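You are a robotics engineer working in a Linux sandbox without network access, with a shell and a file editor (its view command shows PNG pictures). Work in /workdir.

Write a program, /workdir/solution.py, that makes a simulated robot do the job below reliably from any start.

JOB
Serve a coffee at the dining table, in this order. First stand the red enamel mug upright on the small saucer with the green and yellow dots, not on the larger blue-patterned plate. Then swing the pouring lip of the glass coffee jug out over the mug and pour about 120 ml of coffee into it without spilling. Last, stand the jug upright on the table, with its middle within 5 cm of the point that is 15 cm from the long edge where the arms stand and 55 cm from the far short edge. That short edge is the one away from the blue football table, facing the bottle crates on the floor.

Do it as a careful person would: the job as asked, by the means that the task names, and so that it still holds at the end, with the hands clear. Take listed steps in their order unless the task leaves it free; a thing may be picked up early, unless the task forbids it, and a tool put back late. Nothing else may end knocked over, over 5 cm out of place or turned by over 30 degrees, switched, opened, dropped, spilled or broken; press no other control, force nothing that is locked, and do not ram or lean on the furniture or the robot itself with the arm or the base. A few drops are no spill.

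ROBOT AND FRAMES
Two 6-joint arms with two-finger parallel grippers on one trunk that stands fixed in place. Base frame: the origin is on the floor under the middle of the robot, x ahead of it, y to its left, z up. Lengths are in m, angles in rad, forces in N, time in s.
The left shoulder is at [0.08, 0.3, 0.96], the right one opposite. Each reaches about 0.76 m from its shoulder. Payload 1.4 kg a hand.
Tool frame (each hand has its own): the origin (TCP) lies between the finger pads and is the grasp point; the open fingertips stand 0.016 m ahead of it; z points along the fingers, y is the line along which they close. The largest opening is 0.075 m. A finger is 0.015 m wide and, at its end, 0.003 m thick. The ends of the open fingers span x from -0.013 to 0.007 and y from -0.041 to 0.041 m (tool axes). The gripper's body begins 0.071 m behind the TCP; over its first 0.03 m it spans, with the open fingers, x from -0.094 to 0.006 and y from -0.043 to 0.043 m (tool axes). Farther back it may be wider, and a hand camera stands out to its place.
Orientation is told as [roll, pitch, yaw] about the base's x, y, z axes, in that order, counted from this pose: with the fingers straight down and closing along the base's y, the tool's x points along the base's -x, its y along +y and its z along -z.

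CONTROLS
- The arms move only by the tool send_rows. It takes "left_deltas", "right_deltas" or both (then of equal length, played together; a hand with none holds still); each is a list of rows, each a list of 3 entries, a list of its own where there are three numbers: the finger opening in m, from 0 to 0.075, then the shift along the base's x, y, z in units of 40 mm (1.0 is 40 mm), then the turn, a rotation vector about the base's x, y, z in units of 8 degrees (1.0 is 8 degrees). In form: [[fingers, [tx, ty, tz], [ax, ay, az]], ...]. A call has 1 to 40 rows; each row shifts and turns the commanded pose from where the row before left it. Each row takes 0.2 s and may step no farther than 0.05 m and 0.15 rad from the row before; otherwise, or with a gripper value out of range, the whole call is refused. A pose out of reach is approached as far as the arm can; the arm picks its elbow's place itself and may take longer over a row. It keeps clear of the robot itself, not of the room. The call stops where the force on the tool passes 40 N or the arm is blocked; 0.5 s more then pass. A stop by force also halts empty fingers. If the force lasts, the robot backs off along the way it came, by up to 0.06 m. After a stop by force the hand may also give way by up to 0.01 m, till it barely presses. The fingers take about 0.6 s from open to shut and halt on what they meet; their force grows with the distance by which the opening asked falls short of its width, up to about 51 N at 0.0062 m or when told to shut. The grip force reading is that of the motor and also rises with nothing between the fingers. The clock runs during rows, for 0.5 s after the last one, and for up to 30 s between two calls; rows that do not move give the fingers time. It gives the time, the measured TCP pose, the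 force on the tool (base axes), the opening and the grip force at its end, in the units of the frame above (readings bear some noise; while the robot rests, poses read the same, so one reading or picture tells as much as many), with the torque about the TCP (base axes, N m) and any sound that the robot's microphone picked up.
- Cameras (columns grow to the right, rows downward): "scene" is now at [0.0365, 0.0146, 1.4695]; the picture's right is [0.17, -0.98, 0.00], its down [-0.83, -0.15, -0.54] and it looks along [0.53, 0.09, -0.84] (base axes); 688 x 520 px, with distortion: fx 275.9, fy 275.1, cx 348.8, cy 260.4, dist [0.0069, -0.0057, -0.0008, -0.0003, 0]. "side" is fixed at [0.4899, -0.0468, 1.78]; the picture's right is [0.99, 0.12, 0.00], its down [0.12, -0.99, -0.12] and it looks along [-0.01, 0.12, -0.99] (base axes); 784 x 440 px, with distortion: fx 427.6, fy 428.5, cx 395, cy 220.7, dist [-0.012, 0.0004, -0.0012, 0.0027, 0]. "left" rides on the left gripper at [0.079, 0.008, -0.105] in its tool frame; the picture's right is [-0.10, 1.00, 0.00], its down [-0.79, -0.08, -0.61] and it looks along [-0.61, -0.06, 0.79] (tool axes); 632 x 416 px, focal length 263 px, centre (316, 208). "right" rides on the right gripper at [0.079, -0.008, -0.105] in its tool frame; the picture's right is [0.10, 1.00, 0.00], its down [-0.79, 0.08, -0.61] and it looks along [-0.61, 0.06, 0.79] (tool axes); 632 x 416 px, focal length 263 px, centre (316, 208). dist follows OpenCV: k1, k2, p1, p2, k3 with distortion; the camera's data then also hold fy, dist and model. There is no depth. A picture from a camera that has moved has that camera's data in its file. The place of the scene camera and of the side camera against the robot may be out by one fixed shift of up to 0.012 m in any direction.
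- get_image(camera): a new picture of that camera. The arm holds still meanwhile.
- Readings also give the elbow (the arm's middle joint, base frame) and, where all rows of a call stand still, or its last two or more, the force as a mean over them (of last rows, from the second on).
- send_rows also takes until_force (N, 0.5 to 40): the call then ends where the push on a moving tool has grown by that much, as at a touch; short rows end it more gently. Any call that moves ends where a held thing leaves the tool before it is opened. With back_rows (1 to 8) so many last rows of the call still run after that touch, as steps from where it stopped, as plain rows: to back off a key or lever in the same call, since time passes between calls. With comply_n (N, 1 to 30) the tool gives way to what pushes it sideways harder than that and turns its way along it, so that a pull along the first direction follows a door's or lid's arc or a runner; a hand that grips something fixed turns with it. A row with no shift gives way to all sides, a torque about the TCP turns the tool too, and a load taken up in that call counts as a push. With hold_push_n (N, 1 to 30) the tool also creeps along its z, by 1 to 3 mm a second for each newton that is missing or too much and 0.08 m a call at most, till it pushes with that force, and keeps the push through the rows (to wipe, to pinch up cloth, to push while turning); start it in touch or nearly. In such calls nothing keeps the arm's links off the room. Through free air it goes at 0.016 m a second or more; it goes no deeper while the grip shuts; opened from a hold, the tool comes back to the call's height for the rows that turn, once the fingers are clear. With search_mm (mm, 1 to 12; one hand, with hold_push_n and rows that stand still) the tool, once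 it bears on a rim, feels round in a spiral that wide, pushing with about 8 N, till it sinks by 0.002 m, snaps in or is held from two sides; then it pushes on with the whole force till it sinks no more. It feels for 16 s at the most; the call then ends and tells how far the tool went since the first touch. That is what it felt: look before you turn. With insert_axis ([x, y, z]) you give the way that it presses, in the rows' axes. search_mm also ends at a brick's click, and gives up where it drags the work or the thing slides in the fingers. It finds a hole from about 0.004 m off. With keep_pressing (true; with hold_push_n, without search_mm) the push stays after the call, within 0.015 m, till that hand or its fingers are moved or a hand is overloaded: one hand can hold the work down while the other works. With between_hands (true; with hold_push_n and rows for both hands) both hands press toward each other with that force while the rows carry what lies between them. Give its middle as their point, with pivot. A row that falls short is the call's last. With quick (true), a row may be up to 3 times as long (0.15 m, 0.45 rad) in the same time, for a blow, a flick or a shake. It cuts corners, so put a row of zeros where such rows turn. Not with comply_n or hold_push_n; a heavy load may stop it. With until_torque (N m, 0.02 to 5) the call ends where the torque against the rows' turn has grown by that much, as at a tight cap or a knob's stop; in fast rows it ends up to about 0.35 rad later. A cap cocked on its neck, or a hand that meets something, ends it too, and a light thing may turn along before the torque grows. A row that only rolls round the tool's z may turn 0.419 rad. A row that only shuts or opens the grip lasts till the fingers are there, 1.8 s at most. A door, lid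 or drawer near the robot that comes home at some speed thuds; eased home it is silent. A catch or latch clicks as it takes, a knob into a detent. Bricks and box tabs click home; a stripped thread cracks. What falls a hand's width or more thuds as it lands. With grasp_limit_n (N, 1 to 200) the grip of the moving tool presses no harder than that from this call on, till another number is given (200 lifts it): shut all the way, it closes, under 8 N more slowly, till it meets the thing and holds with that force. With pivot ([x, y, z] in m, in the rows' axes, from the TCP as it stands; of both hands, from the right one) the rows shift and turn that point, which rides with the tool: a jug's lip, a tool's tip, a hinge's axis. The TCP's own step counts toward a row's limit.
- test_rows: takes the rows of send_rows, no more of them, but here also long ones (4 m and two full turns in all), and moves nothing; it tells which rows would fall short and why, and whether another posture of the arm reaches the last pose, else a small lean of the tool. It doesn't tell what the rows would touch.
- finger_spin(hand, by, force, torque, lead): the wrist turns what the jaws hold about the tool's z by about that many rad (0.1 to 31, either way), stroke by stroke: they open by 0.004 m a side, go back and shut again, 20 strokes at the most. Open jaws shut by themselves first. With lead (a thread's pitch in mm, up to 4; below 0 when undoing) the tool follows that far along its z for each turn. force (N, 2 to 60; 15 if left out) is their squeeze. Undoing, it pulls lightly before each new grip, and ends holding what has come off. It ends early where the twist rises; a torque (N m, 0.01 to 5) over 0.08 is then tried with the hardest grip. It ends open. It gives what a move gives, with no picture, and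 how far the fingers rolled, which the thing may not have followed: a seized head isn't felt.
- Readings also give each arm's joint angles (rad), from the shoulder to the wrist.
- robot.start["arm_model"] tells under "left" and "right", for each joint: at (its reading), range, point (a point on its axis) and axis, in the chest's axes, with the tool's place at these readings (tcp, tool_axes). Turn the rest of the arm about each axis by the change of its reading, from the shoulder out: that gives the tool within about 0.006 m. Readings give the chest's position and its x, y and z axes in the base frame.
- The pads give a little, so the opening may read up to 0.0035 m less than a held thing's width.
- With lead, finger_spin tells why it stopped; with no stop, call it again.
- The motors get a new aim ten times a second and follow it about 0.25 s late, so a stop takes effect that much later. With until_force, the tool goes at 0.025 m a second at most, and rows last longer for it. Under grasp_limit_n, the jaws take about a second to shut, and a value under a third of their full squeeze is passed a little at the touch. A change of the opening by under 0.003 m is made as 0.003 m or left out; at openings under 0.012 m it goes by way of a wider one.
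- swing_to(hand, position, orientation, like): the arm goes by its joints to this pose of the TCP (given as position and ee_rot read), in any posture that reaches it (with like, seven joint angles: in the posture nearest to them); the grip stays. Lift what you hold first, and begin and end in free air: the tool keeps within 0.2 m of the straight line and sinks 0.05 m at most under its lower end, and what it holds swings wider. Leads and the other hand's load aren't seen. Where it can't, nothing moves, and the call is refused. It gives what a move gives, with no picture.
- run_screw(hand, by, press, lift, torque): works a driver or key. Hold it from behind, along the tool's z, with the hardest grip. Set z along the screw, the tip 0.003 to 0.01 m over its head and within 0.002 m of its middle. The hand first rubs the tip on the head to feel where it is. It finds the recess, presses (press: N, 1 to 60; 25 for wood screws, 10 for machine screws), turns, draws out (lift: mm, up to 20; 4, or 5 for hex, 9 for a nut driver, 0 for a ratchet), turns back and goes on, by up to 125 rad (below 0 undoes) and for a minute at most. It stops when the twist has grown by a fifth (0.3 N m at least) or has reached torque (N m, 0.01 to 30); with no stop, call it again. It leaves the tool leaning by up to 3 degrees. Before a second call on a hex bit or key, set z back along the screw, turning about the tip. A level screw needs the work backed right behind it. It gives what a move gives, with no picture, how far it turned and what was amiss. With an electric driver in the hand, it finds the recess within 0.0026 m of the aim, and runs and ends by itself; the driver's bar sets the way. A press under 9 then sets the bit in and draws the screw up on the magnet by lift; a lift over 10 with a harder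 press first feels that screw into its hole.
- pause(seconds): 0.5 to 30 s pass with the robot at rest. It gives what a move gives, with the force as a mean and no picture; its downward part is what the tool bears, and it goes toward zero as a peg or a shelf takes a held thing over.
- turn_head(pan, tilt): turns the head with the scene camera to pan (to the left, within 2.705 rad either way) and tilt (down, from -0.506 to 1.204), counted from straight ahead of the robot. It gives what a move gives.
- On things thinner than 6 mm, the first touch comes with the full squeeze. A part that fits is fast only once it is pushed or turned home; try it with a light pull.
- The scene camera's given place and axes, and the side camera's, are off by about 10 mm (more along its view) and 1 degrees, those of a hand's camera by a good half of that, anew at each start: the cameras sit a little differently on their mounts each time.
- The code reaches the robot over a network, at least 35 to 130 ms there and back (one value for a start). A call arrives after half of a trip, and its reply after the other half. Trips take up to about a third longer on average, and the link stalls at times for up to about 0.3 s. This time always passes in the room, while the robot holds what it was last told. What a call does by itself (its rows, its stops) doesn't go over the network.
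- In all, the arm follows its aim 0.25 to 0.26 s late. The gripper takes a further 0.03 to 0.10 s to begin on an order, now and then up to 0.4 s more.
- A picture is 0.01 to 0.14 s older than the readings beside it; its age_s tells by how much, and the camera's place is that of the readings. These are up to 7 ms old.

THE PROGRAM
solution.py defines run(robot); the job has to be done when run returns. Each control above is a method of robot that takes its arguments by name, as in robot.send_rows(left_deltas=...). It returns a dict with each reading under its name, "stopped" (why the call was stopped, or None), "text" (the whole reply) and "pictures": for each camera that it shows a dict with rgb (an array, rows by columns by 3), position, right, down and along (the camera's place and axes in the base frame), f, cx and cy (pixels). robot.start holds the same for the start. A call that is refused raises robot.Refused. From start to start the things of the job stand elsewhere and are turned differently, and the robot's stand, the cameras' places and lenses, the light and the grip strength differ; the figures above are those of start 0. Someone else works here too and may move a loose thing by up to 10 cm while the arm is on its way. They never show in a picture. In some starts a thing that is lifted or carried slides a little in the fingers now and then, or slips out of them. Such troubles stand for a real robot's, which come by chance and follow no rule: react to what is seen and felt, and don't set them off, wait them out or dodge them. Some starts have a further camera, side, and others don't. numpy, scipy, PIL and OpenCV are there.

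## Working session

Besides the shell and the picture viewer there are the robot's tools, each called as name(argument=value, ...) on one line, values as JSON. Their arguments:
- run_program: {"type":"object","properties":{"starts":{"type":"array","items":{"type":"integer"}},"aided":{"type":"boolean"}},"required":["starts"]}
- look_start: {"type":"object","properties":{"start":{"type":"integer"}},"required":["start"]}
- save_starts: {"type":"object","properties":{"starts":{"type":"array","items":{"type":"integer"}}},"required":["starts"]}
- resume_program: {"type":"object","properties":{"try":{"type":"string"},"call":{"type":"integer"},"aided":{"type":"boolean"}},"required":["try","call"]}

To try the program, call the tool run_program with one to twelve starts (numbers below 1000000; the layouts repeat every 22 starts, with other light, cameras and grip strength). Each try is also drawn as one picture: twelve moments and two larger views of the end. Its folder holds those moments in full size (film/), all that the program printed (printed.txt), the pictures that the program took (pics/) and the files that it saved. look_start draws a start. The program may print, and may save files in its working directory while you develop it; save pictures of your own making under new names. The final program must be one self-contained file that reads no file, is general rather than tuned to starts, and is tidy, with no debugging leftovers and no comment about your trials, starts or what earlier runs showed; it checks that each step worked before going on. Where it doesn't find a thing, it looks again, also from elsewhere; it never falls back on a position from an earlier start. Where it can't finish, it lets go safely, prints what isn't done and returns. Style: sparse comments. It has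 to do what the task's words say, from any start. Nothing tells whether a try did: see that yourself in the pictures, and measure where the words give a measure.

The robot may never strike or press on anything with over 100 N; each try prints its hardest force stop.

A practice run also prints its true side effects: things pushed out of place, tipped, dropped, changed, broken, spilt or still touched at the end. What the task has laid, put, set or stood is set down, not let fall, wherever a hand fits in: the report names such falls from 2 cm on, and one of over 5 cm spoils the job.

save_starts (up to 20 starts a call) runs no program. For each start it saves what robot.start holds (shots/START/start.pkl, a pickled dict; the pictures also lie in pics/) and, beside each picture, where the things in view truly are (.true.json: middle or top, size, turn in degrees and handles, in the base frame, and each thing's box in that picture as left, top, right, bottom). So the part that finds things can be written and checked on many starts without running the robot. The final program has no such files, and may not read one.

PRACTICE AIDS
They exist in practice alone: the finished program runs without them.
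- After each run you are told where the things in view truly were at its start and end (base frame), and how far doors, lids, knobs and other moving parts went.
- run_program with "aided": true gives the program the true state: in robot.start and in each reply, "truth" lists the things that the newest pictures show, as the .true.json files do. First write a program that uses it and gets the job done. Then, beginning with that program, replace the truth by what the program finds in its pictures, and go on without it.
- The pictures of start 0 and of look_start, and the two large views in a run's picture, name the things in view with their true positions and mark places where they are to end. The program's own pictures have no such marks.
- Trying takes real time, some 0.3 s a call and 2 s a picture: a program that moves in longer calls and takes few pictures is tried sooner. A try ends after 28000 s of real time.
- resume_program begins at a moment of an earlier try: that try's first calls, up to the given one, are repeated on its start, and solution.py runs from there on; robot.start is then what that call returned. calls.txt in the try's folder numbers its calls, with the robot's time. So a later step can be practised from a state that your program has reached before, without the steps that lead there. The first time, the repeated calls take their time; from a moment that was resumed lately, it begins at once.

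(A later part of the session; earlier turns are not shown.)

```bash
cd /workdir && wc -l src/*.py dev/*.py && cat src/a_math.py src/b_view.py
```

```text
   217 src/a_math.py
   214 src/b_view.py
   237 src/c_things.py
   139 src/d_rig.py
   211 src/e_plan.py
   334 src/f_job.py
    65 dev/base.py
    11 dev/data.py
    18 dev/e1.py
    46 dev/e10.py
    54 dev/e11.py
    55 dev/e12.py
    39 dev/e2.py
    31 dev/e3.py
    21 dev/e4.py
    28 dev/e5.py
    11 dev/e6.py
    28 dev/e7.py
    32 dev/e8.py
    47 dev/e9.py
    25 dev/feas.py
    36 dev/feas2.py
    21 dev/feas3.py
    39 dev/feas4.py
    17 dev/feas5.py
    15 dev/feas6.py
    27 dev/feas7.py
    62 dev/fing.py
    67 dev/hook.py
    33 dev/kinx.py
    42 dev/lib.py
    11 dev/logt.py
    14 dev/mont.py
    32 dev/pourlib.py
    76 dev/shape.py
    30 dev/spy.py
    16 dev/t_fill.py
    26 dev/t_job.py
    10 dev/t_mask.py
    17 dev/t_mount.py
    20 dev/t_plan.py
    12 dev/t_scene.py
    10 dev/t_tab.py
     7 dev/zoom.py
  2503 total
"""Serve a coffee: mug onto the saucer, 120 ml into the mug, jug to its place.

The arms' readings are degrees off, so every grasp is steered by outlines of the things,
fitted in the hand cameras. The amount is read from the coffee's level in the mug.
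"""
from collections import namedtuple

import cv2
import numpy as np
from numpy import cos, pi, radians as rad, sin
from scipy.ndimage import binary_opening, distance_transform_edt, map_coordinates
from scipy.spatial.transform import Rotation

X, Y, Z = np.eye(3)
SIDE = {"left": 1, "right": -1}
OPEN = 0.075


class Trouble(Exception):
    """A step that cannot be finished."""


# ---------------------------------------------------------------- geometry

def dot(a, b):
    return np.einsum("...i,...i->...", a, b)


def norm(v):
    return np.sqrt(dot(v, v))


def unit(v):
    return np.asarray(v, float) / np.maximum(norm(v), 1e-12)[..., None]


def along(axis, amount):
    return np.asarray(amount, float)[..., None] * axis


def turn(axis, angle=1.0):
    vector = along(np.asarray(axis), angle)
    return Rotation.from_rotvec(vector.reshape(-1, 3)).as_matrix().reshape(vector.shape + (3,))


def turn_vector(matrix):
    return Rotation.from_matrix(np.array(matrix)).as_rotvec()


def wrap(angle):
    return (angle + pi) % (2 * pi) - pi


def heading(v):
    return np.arctan2(v[..., 1], v[..., 0])


def level(angle):
    return along(X, cos(angle)) + along(Y, sin(angle))


def between(a, b):
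    """The shortest turn that takes direction a to direction b."""
    axis = np.cross(a, b)
    return turn(unit(axis), np.arctan2(norm(axis), a @ b))


def soft(value, low, high):
    return np.clip((value - low) / (high - low), 0, 1)


def combinations(*choices):
    return [grid.ravel() for grid in np.meshgrid(*choices, indexing="ij")]


class Pose:
    """A place with axes, or an array of them."""

    def __init__(self, p=(0, 0, 0), R=np.eye(3)):
        shape = np.broadcast_shapes(np.shape(p)[:-1], R.shape[:-2])
        self.p, self.R = np.zeros(shape + (3,)) + p, np.broadcast_to(R, shape + (3, 3))

    def __call__(self, points):
        return np.einsum("...ij,...j->...i", self.R, points) + self.p

    def __matmul__(self, other):
        return Pose(self(other.p), self.R @ other.R)

    def __add__(self, shift):
        return Pose(self.p + shift, self.R)

    def __getitem__(self, index):
        return Pose(self.p[index], self.R[index])

    @property
    def inverse(self):
        return Pose(R=self.R.swapaxes(-1, -2)) @ Pose(-self.p)

    @property
    def up(self):
        return self.R[..., 2]

    @property
    def yaw(self):
        return heading(self.R[..., 0])

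    @property
    def tilt(self):
        return np.arccos(np.clip(self.up[..., 2], -1, 1))

    def turned(self, matrix, about):
        return Pose(about, matrix) @ Pose(self.p - about, self.R)

    def back(self, distance):
        return self + along(self.up, -distance)

    def place(self, balls):
        """Balls (x, y, z, radius) that ride with the pose."""
        centres = balls[:, :3] @ self.R.swapaxes(-1, -2) + self.p[..., None, :]
        return np.concatenate([centres, np.broadcast_to(balls[:, 3:], centres.shape[:-1] + (1,))], -1)


def upright(p, yaw=0.0):
    return Pose(p, turn(Z, yaw))


def gap(these, those):
    """The least distance between two sets of balls."""
    apart = norm(these[..., :, None, :3] - those[..., None, :, :3])
    return (apart - these[..., :, None, 3] - those[..., None, :, 3]).min((-1, -2))


# ---------------------------------------------------------------- the arms' reach, bulk and sag

FINGERS_DOWN = np.diag([-1.0, 1.0, -1.0])
JOINT_LOW = np.array([-2.58, -1.53, 0.04, -1.53, 0.04, -2.05])
JOINT_HIGH = np.array([3.01, 2.05, 3.05, 1.53, 3.10, 2.05])
STIFFNESS = np.array([80, 80, 80, 13, 13, 13])
SHOULDER = np.array([0.06, -0.3, 0.96])
UPPER_ARM, FOREARM, WRIST = 0.264, 0.2522, 0.074
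HAND = np.array([0.044, 0, 0.1663])
HAND_BALLS = np.array([[0, 0, 0, 0.02], [-0.02, 0, -0.04, 0.035], [-0.044, 0, -0.085, 0.06],
                       [-0.044, 0, -0.13, 0.045], [0.04, 0, -0.11, 0.03], [0.079, 0, -0.105, 0.03]])
# Place along the links (0 shoulder, 1 elbow, 2 and 3 wrist joints) and radius.
ARM_BALLS = np.array([[3, 0.05], [2, 0.05], [1.67, 0.045], [1.33, 0.055], [1, 0.07], [0.65, 0.055], [0.3, 0.055]])

Load = namedtuple("Load", "weight middle")
NO_LOAD = Load(0.0, 0 * Z)


def pointing(yaw, dip, roll=0.0):
    """Tool axes with the fingers along a heading and dipped below the level."""
    return turn(Z, yaw) @ turn(Y, dip - pi / 2) @ FINGERS_DOWN @ turn(Z, roll)


def bearing(hand, p):
    return heading(p - SHOULDER * [1, -SIDE[hand], 1])


def as_right(hand, pose):
    """Mirrors a pose of the left arm into one of the right arm, and back."""
    mirror = np.array([1.0, -SIDE[hand], 1.0])
    return Pose(pose.p * mirror, pose.R * np.outer(mirror, mirror))


def joints_for(hand, pose):
    """The joint angles at a tool pose, and how much farther the arm could stretch."""
    pose = as_right(hand, pose)
    wrist = pose(-HAND) - SHOULDER
    swing = heading(wrist)
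    out, across = level(swing), level(swing + pi / 2)
    pitch = np.arctan2(dot(pose.up, out), pose.up[..., 2]) % (2 * pi)
    bend = -np.arcsin(np.clip(dot(pose.up, across), -1, 1))
    hinge = along(out, cos(pitch)) - along(Z, sin(pitch))
    roll = np.arctan2(-dot(pose.R[..., 1], hinge), dot(pose.R[..., 0], hinge))
    r, h = dot(wrist, out) - 0.02 - WRIST * sin(pitch), wrist[..., 2] - WRIST * cos(pitch)
    span = np.hypot(r, h)
    elbow = np.arccos(np.clip((span ** 2 - UPPER_ARM ** 2 - FOREARM ** 2) / (2 * UPPER_ARM * FOREARM), -1, 1))
    lift = np.arctan2(r, h) - np.arctan2(FOREARM * sin(elbow), UPPER_ARM + FOREARM * cos(elbow))
    angles = [swing, lift, elbow + 0.24, pitch - lift - elbow - 0.24, bend + pi / 2, roll]
    return np.stack(angles, -1), UPPER_ARM + FOREARM - span


def chain(hand, angles):
    """The tool's pose at these joint angles, with a point and the axis of each joint."""
    swing, lift, elbow, wrist, bend, roll = np.moveaxis(angles, -1, 0)
    out, across = level(swing), level(swing + pi / 2)
    points = [SHOULDER + 0 * out, SHOULDER + 0.02 * out]
    for length, pitch in ((UPPER_ARM, lift), (FOREARM, lift + elbow - 0.24), (WRIST, lift + elbow + wrist)):
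        points.append(points[-1] + length * (along(out, sin(pitch)) + along(Z, cos(pitch))))
    flange = turn(Z, swing) @ turn(Y, pitch)
    tool = Pose(points[-1], flange @ turn(X, bend - pi / 2) @ turn(Z, roll)) @ Pose(HAND)
    axes, mirror = [Z + 0 * out, across, across, across, flange[..., 0], tool.up], [1, -SIDE[hand], 1]
    return as_right(hand, tool), np.stack(points + points[-1:], -2) * mirror, np.stack(axes, -2) * mirror


def arm_balls(hand, pose):
    points = chain(hand, joints_for(hand, pose)[0])[1][..., 1:5, :]
    centres = (1 - abs(ARM_BALLS[:, :1] - np.arange(4))).clip(0) @ points
    radii = np.broadcast_to(ARM_BALLS[:, 1:], centres.shape[:-1] + (1,))
    return np.concatenate([pose.place(HAND_BALLS), np.concatenate([centres, radii], -1)], -2)


def braced(hand, pose, load):
    """The pose to command so that the soft joints come to rest at `pose` under a load."""
    if not load.weight:
        return pose
    angles = joints_for(hand, pose)[0]
    tool, points, axes = chain(hand, angles)
    levers = np.cross(axes, tool(load.middle)[..., None, :] - points)[..., 2]
    return chain(hand, angles - SIDE[hand] * load.weight * levers / STIFFNESS)[0] @ tool.inverse @ pose


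def slack(hand, pose):
    """How far the arm stays from its joint limits and its full stretch; below 0 is out of reach."""
    angles, spare = joints_for(hand, pose)
    return np.minimum(np.minimum(angles - JOINT_LOW, JOINT_HIGH - angles).min(-1), 6 * spare)

# ---------------------------------------------------------------- pictures and outlines

class View:
    """A picture with its camera's pose; `covered` marks what the camera's own hand hides."""

    def __init__(self, picture):
        self.focal = np.array([picture["f"], picture.get("fy", picture["f"])])
        self.centre = np.array([picture["cx"], picture["cy"]])
        rgb = np.ascontiguousarray(picture["rgb"])
        if picture.get("dist") is not None:
            lens = np.array([[self.focal[0], 0, self.centre[0]], [0, self.focal[1], self.centre[1]], Z])
            rgb = cv2.undistort(rgb, lens, np.asarray(picture["dist"], float))
        self.rgb = cv2.GaussianBlur(rgb.astype(np.float32), (0, 0), 0.6)
        axes = np.array([picture["right"], picture["down"], picture["along"]]).T
        self.pose = Pose(picture["position"], turn(turn_vector(axes)))
        self.covered = np.ones(rgb.shape[:2], np.uint8)
        self.covered[3:-3, 3:-3] = 0

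    def project(self, points):
        q = (points - self.pose.p) @ self.pose.R
        return q[..., :2] / np.maximum(q[..., 2:], 0.01) * self.focal + self.centre

    def ray(self, pixels):
        q = (np.asarray(pixels) - self.centre) / self.focal
        return q @ self.pose.R[:, :2].T + self.pose.up

    def colours(self, pixels, image=None):
        grid = pixels.reshape(len(pixels), -1, 2).astype(np.float32)
        image = self.rgb if image is None else image
        found = cv2.remap(image, grid, None, cv2.INTER_LINEAR, borderMode=cv2.BORDER_REPLICATE)
        return found.reshape(pixels.shape[:-1] + image.shape[2:])

    def shows(self, pixels):
        u, v = np.moveaxis(np.clip(np.rint(pixels), 0, np.array(self.covered.shape[::-1]) - 1).astype(int), -1, 0)
        return self.covered[v, u] == 0

    def cover(self, points):
        hull = cv2.convexHull(np.clip(self.project(points), -3000, 3000).astype(np.int32))
        cv2.fillConvexPoly(self.covered, hull, 1)
        cv2.polylines(self.covered, [hull], True, 1, 5)

    def cover_balls(self, balls):
        for centre, radius in zip(balls[:, :3], balls[:, 3]):
            if dot(centre - self.pose.p, self.pose.up) > radius:
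                facing = between(Z, centre - self.pose.p)
                self.cover(centre + ring(radius, 0, 12) @ facing.T)


# An outline is an array of samples: point, tangent, inward direction, and the colour
# weights under which the inside is the brighter side.
DARK = (-1.0, 0.0, 0.0)
SOOTY = (-0.15, -0.25, -0.6)
RED = (0.3, -1.0, 0.0)
COOL = (-0.6, 0.2, 0.7)


def stroke(points, tangents, inward, tint):
    return np.stack(np.broadcast_arrays(points, tangents, inward, np.array(tint)), 1)


def line(a, b, count):
    a, b = np.array(a, float), np.array(b, float)
    return a + (np.arange(count)[:, None] + 0.5) / count * (b - a), np.tile(unit(b - a), (count, 1))


def arc(radius, z, middle, half, count):
    angles = middle + half * (2 * (np.arange(count) + 0.5) / count - 1)
    return radius * level(angles) + z * Z, level(angles + pi / 2)


def ring(radius, z, count=8):
    return arc(radius, z, 0, pi, count)[0]


def tube(axis, tangents, radius, eye, tint):
    """Both flanks of a rod as seen from the eye."""
    sight = eye - axis
    square = sight - tangents * (sight * tangents).sum(1)[:, None]
    k = np.minimum(radius / norm(square), 0.9)[:, None]
    across, toward = unit(np.cross(tangents, square)), unit(square)
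    radius = np.reshape(radius, (-1, 1))
    flanks = [s * across * np.sqrt(1 - k * k) + toward * k for s in (1, -1)]
    return np.vstack([stroke(axis + radius * out, tangents, -out, tint) for out in flanks])


Trace = namedtuple("Trace", "points pixels normals tints")


def trace(view, outline, pose):
    """The visible samples of an outline in the picture, with their outward normals."""
    samples = outline(pose.inverse(view.pose.p))
    points = pose(samples[:, 0])
    pixels = view.project(points)
    onward, inward = (view.project(points + 1e-4 * samples[:, i] @ pose.R.T) - pixels for i in (1, 2))
    normals = unit(onward[:, ::-1] * [1, -1])
    normals *= -np.sign((normals * inward).sum(1))[:, None]
    keep = view.shows(pixels)
    return Trace(samples[keep, 0], pixels[keep], normals[keep], samples[keep, 3])


def find_edges(view, seen, reach):
    """For each sample, the best edge along its normal, and how far to trust it."""
    steps = np.arange(-reach - 1.5, reach + 1.6, 0.5)
    spots = seen.pixels[:, None] + steps[:, None] * seen.normals[:, None]
    aside = seen.normals[:, None, ::-1] * [1, -1]
    rgb = sum(view.colours(spots + s * aside) for s in (-1.2, 0, 1.2)) / 3
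    value = (rgb * seen.tints[:, None]).sum(2) / (rgb.mean((1, 2))[:, None] + 25)
    drop, steps = value[:, :-4] - value[:, 4:], steps[2:-2]
    peak = (drop[:, 1:-1] >= drop[:, :-2]) & (drop[:, 1:-1] > drop[:, 2:])
    merit = peak * np.minimum(drop[:, 1:-1], 0.3) * np.exp(-0.4 * (steps[1:-1] / reach) ** 2)
    best, row = merit.argmax(1) + 1, np.arange(len(drop))
    a, b, c = (drop[row, best + i] for i in (-1, 0, 1))
    offset = steps[best] + 0.25 * np.clip((a - c) / np.minimum(a - 2 * b + c, -1e-6), -1, 1)
    return seen.pixels + offset[:, None] * seen.normals, np.clip((merit.max(1) - 0.03) / 0.08, 0, 1)


Fit = namedtuple("Fit", "pose quality")
NO_FIT = Fit(None, 0.0)


def refine(views, outline, guess, spread, reaches=(6, 4, 3, 2, 2), pivot=0.06 * Z, prior=None):
    """Pull an outline onto the pictures' edges; spread bounds the shift and the turn about the pivot."""
    pose, prior, stiff = guess, prior or guess, 1 / np.asarray(spread) ** 2
    for reach in reaches:
        traces = [(view, trace(view, outline, pose)) for view in views]
        found = [(view, seen, *find_edges(view, seen, reach)) for view, seen in traces if len(seen.points) > 11]
        if not found:
            return NO_FIT
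        for _ in range(4):
            rows, misses, middle = [], [], pose(pivot)
            for view, seen, edges, _ in found:
                points = pose(seen.points)
                q = view.pose.inverse(points)
                scaled = seen.normals * view.focal / q[:, 2:]
                slope = np.c_[scaled, -(scaled * q[:, :2]).sum(1) / q[:, 2]] @ view.pose.R.T
                rows.append(np.c_[slope, np.cross(points - middle, slope)])
                misses.append(((edges - view.project(points)) * seen.normals).sum(1))
            rows, miss, trust = np.vstack(rows), np.concatenate(misses), np.concatenate([f[3] for f in found])
            weight = trust / (1 + (miss / (0.3 * reach)) ** 2)
            drift = np.r_[middle - prior(pivot), turn_vector(pose.R @ prior.R.T)]
            step = np.linalg.solve((rows.T * weight) @ rows + np.diag(stiff), rows.T @ (weight * miss) - stiff * drift)
            pose = pose.turned(turn(step[3:]), middle) + step[:3]
    return Fit(pose, float((trust * np.exp(-0.5 * (miss / 0.9) ** 2)).sum() / (len(miss) + 8)))


def sweep(view, outline, guess, window, ranges, count, pivot=0.06 * Z):
    """The likeliest poses near a guess, by sliding its outline over the picture at several ranges."""
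    pad, tries = window + 6, []
    image = cv2.copyMakeBorder(cv2.GaussianBlur(view.rgb, (0, 0), 1.0), *[pad] * 4, cv2.BORDER_REPLICATE)
    image /= cv2.blur(image.mean(2), (15, 15))[..., None] + 25
    planes, sight = {}, guess(pivot) - view.pose.p
    for extra in ranges:
        pose = guess + extra * unit(sight)
        seen = trace(view, outline, pose)
        if len(seen.points) < 12:
            continue
        score = np.zeros((2 * window + 1,) * 2, np.float32)
        for pixel, normal, tint in zip(seen.pixels, seen.normals, map(tuple, seen.tints)):
            if tint not in planes:
                planes[tint] = image @ np.float32(tint)
            inner, outer = (planes[tint][v:v + len(score), u:u + len(score)]
                            for u, v in np.rint(pixel + 6 + np.outer([-2, 2], normal)).astype(int))
            score += np.clip(inner - outer, -0.1, 0.25)
        for v, u in np.argwhere((score == cv2.dilate(score, np.ones((7, 7)))) & (score > 0.6 * score.max())):
            aim = view.ray(view.project(pose(pivot)) + [u - window, v - window])
            moved = pose.turned(between(sight, aim), view.pose.p)
            tries.append((score[v, u] / (len(seen.points) + 8), moved))
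    return [pose for _, pose in sorted(tries, key=lambda t: -t[0])[:count]]


def best_of(fits):
    return max(fits, key=lambda fit: fit.quality, default=NO_FIT)


# ---------------------------------------------------------------- the hand in its own camera

def finger_outline(width):
    edges = [((0.0068, 0.0032, 0.0126), (0.0072, 0.0074, -0.0126), 8, -Y),
             ((0.0072, 0.0074, -0.0126), (0.0075, 0.0144, -0.03), 6, -Y),
             ((0.0068, 0.0008, 0.0146), (0.0068, 0.0012, 0.0146), 2, -Z),
             ((0.0048, 0, 0.0146), (-0.0061, 0, 0.0137), 3, Y),
             ((-0.0061, 0, 0.0137), (-0.039, 0.0014, -0.025), 12, Y)]
    one = np.vstack([stroke(*line(a, b, count), inward, DARK) for a, b, count, inward in edges])
    one[:, 0, 1] += width / 2
    both = np.vstack([one, one * [1, -1, 1]])
    return lambda eye: both


def hand_solids(width):
    """Convex pieces of the gripper, in the tool frame."""
    finger = np.array([[0.007, 0, 0.015], [-0.007, 0, 0.015], [0.007, 0.003, 0.015], [0.008, 0, -0.06],
                       [0.008, 0.028, -0.055], [-0.07, 0, -0.06], [-0.07, 0.028, -0.06]]) + width / 2 * Y
    rail = [[x, y, z] for x in (0.006, -0.09) for y in (-0.07, 0.07) for z in (-0.058, -0.09)]
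    return finger, finger * [1, -1, 1], np.array(rail)


def camera_mount(hand):
    right = unit([-0.0977 * SIDE[hand], 0.9952, 0])
    down = unit(np.cross([-0.609, -0.0598 * SIDE[hand], 0.791], right))
    return Pose([0.0793, 0.0078 * SIDE[hand], -0.1044], np.array([right, down, np.cross(right, down)]).T)


def fit_mount(hand, pictures):
    """The camera's true pose on the hand, from pictures of the open fingers."""
    views, outline, stated = [View(picture) for picture in pictures], finger_outline(OPEN), camera_mount(hand)
    for view in views:
        view.pose = stated
    starts = [Pose(pose.p) for view in views
              for pose in sweep(view, outline, Pose(), 45, np.arange(-0.033, 0.034, 0.003), 3, pivot=0 * Z)]
    spread = [0.01] * 3 + [0.007] * 3
    fit = best_of([refine(views, outline, start, spread, pivot=0 * Z, prior=Pose()) for start in starts])
    return Fit(fit.pose and fit.pose.inverse @ stated, fit.quality)
```

```bash
cd /workdir && cat src/c_things.py src/d_rig.py
```

```text
# ---------------------------------------------------------------- the things
# Each has its origin under its middle. The mug's handle points along x, the jug's along -x.

TABLE_Z = 0.76
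TABLE_AHEAD = np.array([0.82, -0.05, TABLE_Z])
TABLE_HALF, TABLE_LEG = np.array([0.42, 0.72]), np.array([0.335, 0.63])
MUG_RIM, MUG_TOP, MUG_BORE, MUG_FLOOR = 0.0394, 0.0783, 0.0365, 0.004
JUG_LIP = np.array([0.046, 0, 0.105])
SEAT, MIDDLE = 0.008 * Z, 0.04 * Z
ROD, ROD_Z, ROD_END = 0.0072, 0.0945, -0.1019


def mug_body(eye):
    facing, wall = heading(eye), line(0.012 * Z, 0.06 * Z, 8)
    return np.vstack([tube(*arc(MUG_RIM, MUG_TOP, facing, pi, 36), 0.0022, eye, DARK),
                      tube(*wall, np.interp(wall[0][:, 2], [0.01, 0.07], [0.0368, 0.0397]), eye, RED),
                      stroke(*arc(0.0376, 0.002, facing, 1.0, 14), Z, RED)])


def mug_handle(eye):
    corners = [(0.048, 0, 0.0615), (0.069, 0, 0.058), (0.072, 0, 0.036), (0.05, 0, 0.022)]
    return np.vstack([tube(*line(a, b, 4), 0.004, eye, RED) for a, b in zip(corners, corners[1:])])


def saucer_body(eye):
    return np.vstack([stroke(*arc(0.078, 0.0225, 0, pi, 48), -level(np.linspace(-pi, pi, 48)), COOL),
                      tube(*arc(0.0475, 0.009, 0, pi, 12), 0.001, eye, DARK)])


def jug_body(eye):
    facing, near = heading(eye), np.arccos(min(0.0502 / np.hypot(*eye[:2]), 1)) - 0.25
    belly = line(0.01 * Z, 0.04 * Z, 5)
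    return np.vstack([stroke(*arc(0.0502, 0.0863, facing, near, 16), Z, SOOTY),
                      stroke(*arc(0.0502, 0.1013, facing, near, 16), -Z, SOOTY),
                      stroke(*arc(0.0502, 0.0863, facing + pi, 1.0, 12), Z, DARK),
                      stroke(*arc(0.0511, 0.1011, facing + pi, 1.2, 16), -Z, DARK),
                      tube(*line(0.0863 * Z, 0.1013 * Z, 2), 0.0502, eye, DARK),
                      tube(*belly, np.interp(belly[0][:, 2], [0.01, 0.04], [0.0488, 0.0559]), eye, DARK),
                      stroke(*arc(0.0457, 0.003, facing, 0.9, 10), Z, DARK)])


def jug_handle(eye):
    x, z = ROD_END + 0.016, ROD_Z - 0.016
    points, tangents = (part[:, [0, 2, 1]] for part in arc(0.016, 0, 0.75 * pi, pi / 4, 4))
    return np.vstack([tube(*line((-0.056, 0, ROD_Z), (x, 0, ROD_Z), 6), ROD, eye, DARK),
                      tube(points + [x, 0, z], tangents, ROD, eye, DARK),
                      tube(*line((ROD_END, 0, z), (ROD_END, 0, 0.029), 8), ROD, eye, DARK)])


# Likenesses take the logarithms of red, green and blue, less those of the table's wood.
def like_wood(r, g, b):
    return soft(abs(g - 0.55 * r - 0.45 * b), 0.06, 0.015) * soft(abs(r - b), 0.7, 0.4) * soft(r, -0.9, -0.5)


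def like_enamel(r, g, b):
    return soft(r - 1.5 * g + 0.5 * b, 0.2, 0.45)


def like_china(r, g, b):
    return soft(b - r, 0.2, 0.4) * soft(b, 0.3, 0.55)


def like_dots(r, g, b):
    return soft(g - 0.45 * r - 0.55 * b, 0.02, 0.1) * soft(g, -0.2, 0.1)


def like_coffee(r, g, b):
    return soft(r, -0.3, -0.8) * soft(r - g, 0.15, 0.0)


class Thing:
    """What a thing looks like, the balls that hold it (body first), and where it was last seen."""
    handle, pose, plain = None, None, 0.5

    def outline(self, eye):
        return np.vstack([self.body(eye), self.handle(eye)]) if self.handle else self.body(eye)


class Mug(Thing):
    name, body, handle = "mug", staticmethod(mug_body), staticmethod(mug_handle)
    weight, pinch, lift = 1.8, (0.038, 0.064), 0.045
    balls = np.array([[0, 0, 0.025, 0.045], [0, 0, 0.058, 0.045], [0.055, 0, 0.042, 0.028]])
    probes = [(like_enamel, np.vstack([ring(0.028, 0.012), ring(0.028, 0.04), ring(0.025, 0.07)]), 1.0),
              (like_enamel, ring(0.085, 0.04, 12), -1.0)]


class Saucer(Thing):
    name, body, plain = "saucer", staticmethod(saucer_body), 0.38
    balls = np.array([[*point, 0.025] for point in ring(0.058, 0.005, 10)])
    probes = [(like_china, ring(0.062, 0.016, 16), 0.6), (like_china, ring(0.095, 0.02, 16), -0.8),
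              (like_dots, np.vstack([ring(0.012, 0.008, 6), ring(0.024, 0.008), ring(0.037, 0.008, 11)]), 0.6)]


class Jug(Thing):
    name, body, handle = "jug", staticmethod(jug_body), staticmethod(jug_handle)
    weight, pinch, lift = 8.2, (0.048, 0.088), 0.015
    balls = np.array([[0, 0, 0.04, 0.058], [0, 0, 0.075, 0.058], [-0.085, 0, 0.088, 0.026], [-0.1, 0, 0.045, 0.02]])
    probes = [(like_coffee, np.vstack([ring(0.04, 0.012), ring(0.03, 0.03), ring(0.05, 0.094, 12)]), 1.0),
              (like_coffee, ring(0.1, 0.05, 12), -1.0)]


def top_grid(pitch):
    x, y = (np.arange(pitch - half, half, pitch) for half in TABLE_HALF)
    return np.stack(np.broadcast_arrays(x[:, None], y, 0.0), -1).reshape(-1, 3)


def tones(view, table):
    logs, spots = np.log(view.rgb + 8), view.project(table(top_grid(0.03)))
    if view.shows(spots).sum() < 10:
        return np.zeros((3,) + logs.shape[:2], np.float32)
    return np.moveaxis(logs - np.median(view.colours(spots[view.shows(spots)], logs), 0), -1, 0)


def probe(view, image, points):
    pixels = view.project(points)
    return view.colours(pixels, image) * view.shows(pixels)


def step_strength(inner, outer):
    """How plainly wood gives way to something else, at each of several distances from an edge."""
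    return soft(norm(inner - outer), 0.2, 1.2).min(0)


def rough_table(view, tone, wood, colour):
    """The top's direction from its planks; its place from its edges and its two near legs."""
    r, g, b = tone
    cells = np.stack(np.broadcast_arrays(*np.ogrid[-0.7:0.7:0.005, -1.3:1.3:0.005], 0.0), -1)
    middle = cells[70:210, 160:360] + TABLE_AHEAD
    slope = np.gradient(view.colours(view.project(middle), g))
    doubled = (slope[0] + 1j * slope[1]) ** 2 * cv2.erode(probe(view, wood, middle), np.ones((3, 3)))
    frame = upright(TABLE_AHEAD, np.angle((doubled / (abs(doubled) + 0.001)).sum()) / 2)

    pixels = view.project(frame(cells))
    flat, woody, shown = view.colours(pixels, colour), view.colours(pixels, wood), view.shows(pixels)
    score, half = 0, np.rint(TABLE_HALF / 0.005).astype(int)
    for axis, sign in ((0, -1), (0, 1), (1, -1), (1, 1)):
        inner, outer = (np.array([np.roll(flat, s * sign * k, axis) for k in (1, 2, 4)]) for s in (1, -1))
        edge = step_strength(inner, outer) * np.roll(woody, 4 * sign, axis) * np.roll(shown, -4 * sign, axis)
        length, play = np.ones((2, 2), int)
        length[axis], play[1 - axis] = 2 * half[1 - axis], 7
        side = cv2.blur(cv2.dilate(edge, np.ones(play[::-1])), length.tolist(), borderType=cv2.BORDER_CONSTANT)
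        score = score + np.roll(side, -sign * half[axis], axis)
    dark = soft(g, -0.2, -0.9) * soft(r - b, -0.4, -0.2)
    legs = sum(probe(view, dark, frame(cells - depth * Z)) for depth in (0.4, 0.52, 0.64)) / 3
    legs -= np.maximum(np.roll(legs, 30, 1), np.roll(legs, -30, 1))
    for sign in (-1, 1):
        score += 0.5 * np.roll(legs.clip(0), np.rint(TABLE_LEG * [1, sign] / 0.005).astype(int), (0, 1))
    inside = (abs(cells[..., :2]) < [0.28, 0.58]).all(-1)
    return frame @ Pose(cells[inside][score[inside].argmax()])


def find_table(view):
    """The table top as a rectangle of colour steps. It also levels the camera's pose."""
    r, g, b = tone = tones(view, Pose(TABLE_AHEAD))
    wood = cv2.blur(like_wood(r, g, b), (5, 5))
    colour = cv2.medianBlur(np.dstack([(g - 0.55 * r - 0.45 * b) / 0.05, g / 0.2, (r - b) / 0.25]), 3)
    start = rough_table(view, tone, wood, colour)
    corners = np.r_[TABLE_HALF, 0] * [[-1, -1, 0], [1, -1, 0], [1, 1, 0], [-1, 1, 0], [-1, -1, 0]]
    edge, onward = np.hstack([line(a, b, 50) for a, b in zip(corners, corners[1:])])

    def placed(v):
        table = upright(start.p + v[..., :3] * [1, 1, 0], start.yaw + v[..., 5])
        return table, (table + v[..., :3] * Z).turned(turn(v[..., 3:] * [1, 1, 0]), view.pose.p)

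    spread, dice = np.array([0.03, 0.03, 0.012, 0.012, 0.012, 0.025]), np.random.default_rng(0)
    best = spread * dice.normal(size=(40, 6))
    for blur in np.geomspace(0.012, 0.001, 16):
        tries = dice.multivariate_normal(best.mean(0), 1.6 * np.cov(best.T), 240)
        offsets = np.multiply.outer(np.outer([1, -1], blur + np.array([0.003, 0.009, 0.017])), np.cross(Z, onward))
        pixels = view.project(placed(tries)[1][:, None]((edge + offsets)[:, :, None]))
        seen = view.shows(pixels).all((0, 1)) * view.colours(pixels[0, -1], wood)
        steps = np.array([[view.colours(line_of_pixels, colour) for line_of_pixels in side] for side in pixels])
        merit = (step_strength(*steps) * seen).mean(-1)
        best = tries[np.argsort(0.003 * norm(tries / spread) ** 2 - merit)[:40]]
    table, seen = placed(best.mean(0))
    view.pose = table @ seen.inverse @ view.pose
    return Fit(table, np.median(merit))


def candidates(view, table, thing, count=3):
    """The places on the table whose colours are most like the thing's."""
    places, colours = table(top_grid(0.01)), tones(view, table)
    score = sum(weight * probe(view, like(*colours), places[:, None] + points).mean(1)
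                for like, points, weight in thing.probes)
    found = []
    while len(found) < count and score.max() > 0.3:
        best = places[score.argmax()]
        found.append(Fit(Pose(best), score.max()))
        score[norm(places - best) < 0.06] = 0
    return found


def contrast(view, outline, pose):
    seen = trace(view, outline, pose)
    if not len(seen.points):
        return 0.0
    inner, outer = (view.colours(seen.pixels + s * seen.normals) for s in (-1.5, 1.5))
    return np.clip(((inner - outer) * seen.tints).sum(1) / (outer.mean(1) + 25), -0.3, 0.3).sum()


def with_handle(view, thing, pose):
    """The pose turned about its own axis to where the handle shows best."""
    if not thing.handle:
        return pose
    turns = [pose @ upright(0 * Z, yaw) for yaw in rad(np.arange(0, 360, 3))]
    return max(turns, key=lambda turned: contrast(view, thing.handle, turned))


def fit_near(view, outline, guess, window, spread):
    starts = [guess] + sweep(view, outline, guess, window, np.arange(-2, 3) * window / 4000, 4)
    return best_of([refine([view], outline, start, spread) for start in starts])


def coffee_in_jug(view, pose):
    """The height of the coffee, from the far edge of its surface."""
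    def surface(z):
        radius = np.interp(z, [0.01, 0.04, 0.05, 0.086], [0.0488, 0.0559, 0.0555, 0.047])
        return lambda eye: stroke(*arc(radius, z, heading(eye) + pi, 1.1, 30), -Z, DARK)

    heights = np.arange(0.02, 0.075, 0.0005)
    steps = np.array([contrast(view, surface(z), pose) for z in heights])
    return np.average(heights, weights=(steps - 0.7 * steps.max()).clip(1e-9))


def coffee_in_mug(view, pose):
    """The millilitres in the mug, from where the far wall turns from dark to red."""
    heights = np.arange(0.002, 0.07, 0.0005)
    facing = heading(pose.inverse(view.pose.p))
    wall = pose(ring(MUG_BORE, 0, 72)[27:45] @ turn(Z, facing + pi).T + along(Z, heights)[:, None])
    rgb = view.colours(view.project(wall))
    red = np.median(rgb[..., 0] - rgb[..., 1], axis=1)
    steps = red[8:] - red[:-8]
    if steps.max() < 0.4 * red[-40:].mean():
        return 0.0
    height = np.average(heights[4:-4], weights=(steps - 0.6 * steps.max()).clip(0))
    return max(0.0, 1e6 * pi * MUG_BORE ** 2 * (height - MUG_FLOOR))

# ---------------------------------------------------------------- the robot

def step(a, b):
    return b.p - a.p, turn_vector(b.R @ a.R.T)


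def stepped(pose, shift, twist):
    return Pose(pose.p + shift, turn(twist) @ pose.R)


def eased(knots, speed, spin, most):
    """Poses 0.2 s apart along straight legs, easing in and out; speed in m/s, spin in rad/s."""
    legs = [step(a, b) for a, b in zip(knots, knots[1:])]
    times = np.cumsum([0] + [max(norm(shift) / speed, norm(twist) / spin, 1e-3) for shift, twist in legs])
    ramp = min(3, int(times[-1] / 0.4))
    count = min(int(np.ceil(times[-1] / 0.2)) + ramp, most)
    pace = np.minimum(np.minimum(np.arange(1, count + 1), np.arange(count, 0, -1)), ramp + 1)
    path = []
    for t in times[-1] * np.cumsum(pace) / pace.sum():
        i = min(np.searchsorted(times, t), len(legs)) - 1
        part = (t - times[i]) / (times[i + 1] - times[i])
        path.append(stepped(knots[i], part * legs[i][0], part * legs[i][1]))
    return path


class Arm:
    """One arm. It keeps track of the commanded pose, which leads the measured one under a load."""

    def __init__(self, rig, hand):
        self.rig, self.hand = rig, hand
        self.opening, self.load = OPEN, NO_LOAD
        self.command = self.aim = self.pose
        self.mount, self.lens = camera_mount(hand), None

    @property
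    def pose(self):
        rolled = Rotation.from_euler("xyz", self.rig.state[self.hand + "_ee_rot"]).as_matrix()
        return Pose(self.rig.state[self.hand + "_position"], rolled @ FINGERS_DOWN)

    @property
    def width(self):
        return self.rig.state[self.hand + "_width"]

    def send(self, commands):
        """Play commanded poses, one a row."""
        rows = []
        for command in commands:
            shift, twist = step(self.command, command)
            parts = int(max(norm(shift) / 0.049, norm(twist) / 0.148)) + 1
            rows += [[self.opening, (shift / parts / 0.04).tolist(), (twist / parts / rad(8)).tolist()]] * parts
            self.command = command
        for i in range(0, len(rows), 40):
            reply = self.rig.call("send_rows", **{self.hand + "_deltas": rows[i:i + 40]})
            if reply["stopped"]:
                self.command = self.aim = self.pose
                raise Trouble(f"the {self.hand} arm stopped: {reply['stopped']}")
            if any("out of reach" in key for key in reply):
                self.aim = self.pose
                self.command = braced(self.hand, self.aim, self.load)
                return

    def course(self, poses, speed, spin, most=80):
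        path = eased([self.aim, *poses], speed, spin, most)
        self.aim = path[-1]
        return [braced(self.hand, pose, self.load) for pose in path]

    def shift_load(self, load, rows):
        """Commands that take a load up, or hand it over to the table, without moving the tool."""
        middle = (load if load.weight else self.load).middle
        weights, self.load = np.linspace(self.load.weight, load.weight, rows + 1)[1:], load
        return [braced(self.hand, self.aim, Load(weight, middle)) for weight in weights]

    def move(self, *poses, speed=0.22, spin=0.7):
        commands = self.course(poses, speed, spin)
        self.send(commands + commands[-1:])

    def nudge(self, pose):
        """Move by what the measured pose lacks of `pose`."""
        self.move(stepped(self.aim, *step(self.pose, pose)), speed=0.05, spin=0.25)

    def settle(self, pose, within=0.0015):
        """Work off what friction leaves of a move."""
        for _ in range(3):
            shift, twist = step(self.pose, pose)
            if norm(shift) > within or norm(twist) > 8 * within:
                self.nudge(pose)

    def grip(self, opening):
        self.opening = opening
        self.send([self.command] * 4)

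    def calibrate(self, pictures):
        """Find the camera on the hand, and what it can see past the open fingers."""
        fit = fit_mount(self.hand, pictures)
        if fit.quality > 0.3:
            self.mount = fit.pose
        self.lens = View(pictures[-1])
        self.lens.pose = self.mount
        for solid in hand_solids(OPEN):
            self.lens.cover(solid)

    def look(self):
        view = View(self.rig.picture(self.hand))
        view.hand = view.pose @ camera_mount(self.hand).inverse
        view.pose = view.hand @ self.mount
        for solid in hand_solids(self.width):
            view.cover(view.hand(solid))
        return view


class Rig:
    def __init__(self, robot):
        self.robot, self.state = robot, dict(robot.start)
        self.arms = [Arm(self, hand) for hand in SIDE]
        self.head_mount = Pose()

    def other(self, arm):
        return self.arms[arm is self.arms[0]]

    def call(self, control, **arguments):
        try:
            reply = getattr(self.robot, control)(**arguments)
        except self.robot.Refused as refusal:
            raise Trouble(f"{control} was refused: {refusal}") from refusal
        self.state.update(reply)
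        return reply

    def picture(self, camera):
        return self.robot.get_image(camera=camera)["pictures"][camera]

    def look(self, pan, tilt=0.85):
        if norm(np.subtract(self.state["head pan, tilt"], [pan, tilt])) > 0.02:
            self.call("turn_head", pan=float(pan), tilt=tilt)
        view = View(self.picture("scene"))
        view.pose = view.pose @ self.head_mount
        for arm in self.arms:
            view.cover_balls(arm_balls(arm.hand, arm.pose) + [0, 0, 0, 0.015])
        return view
```

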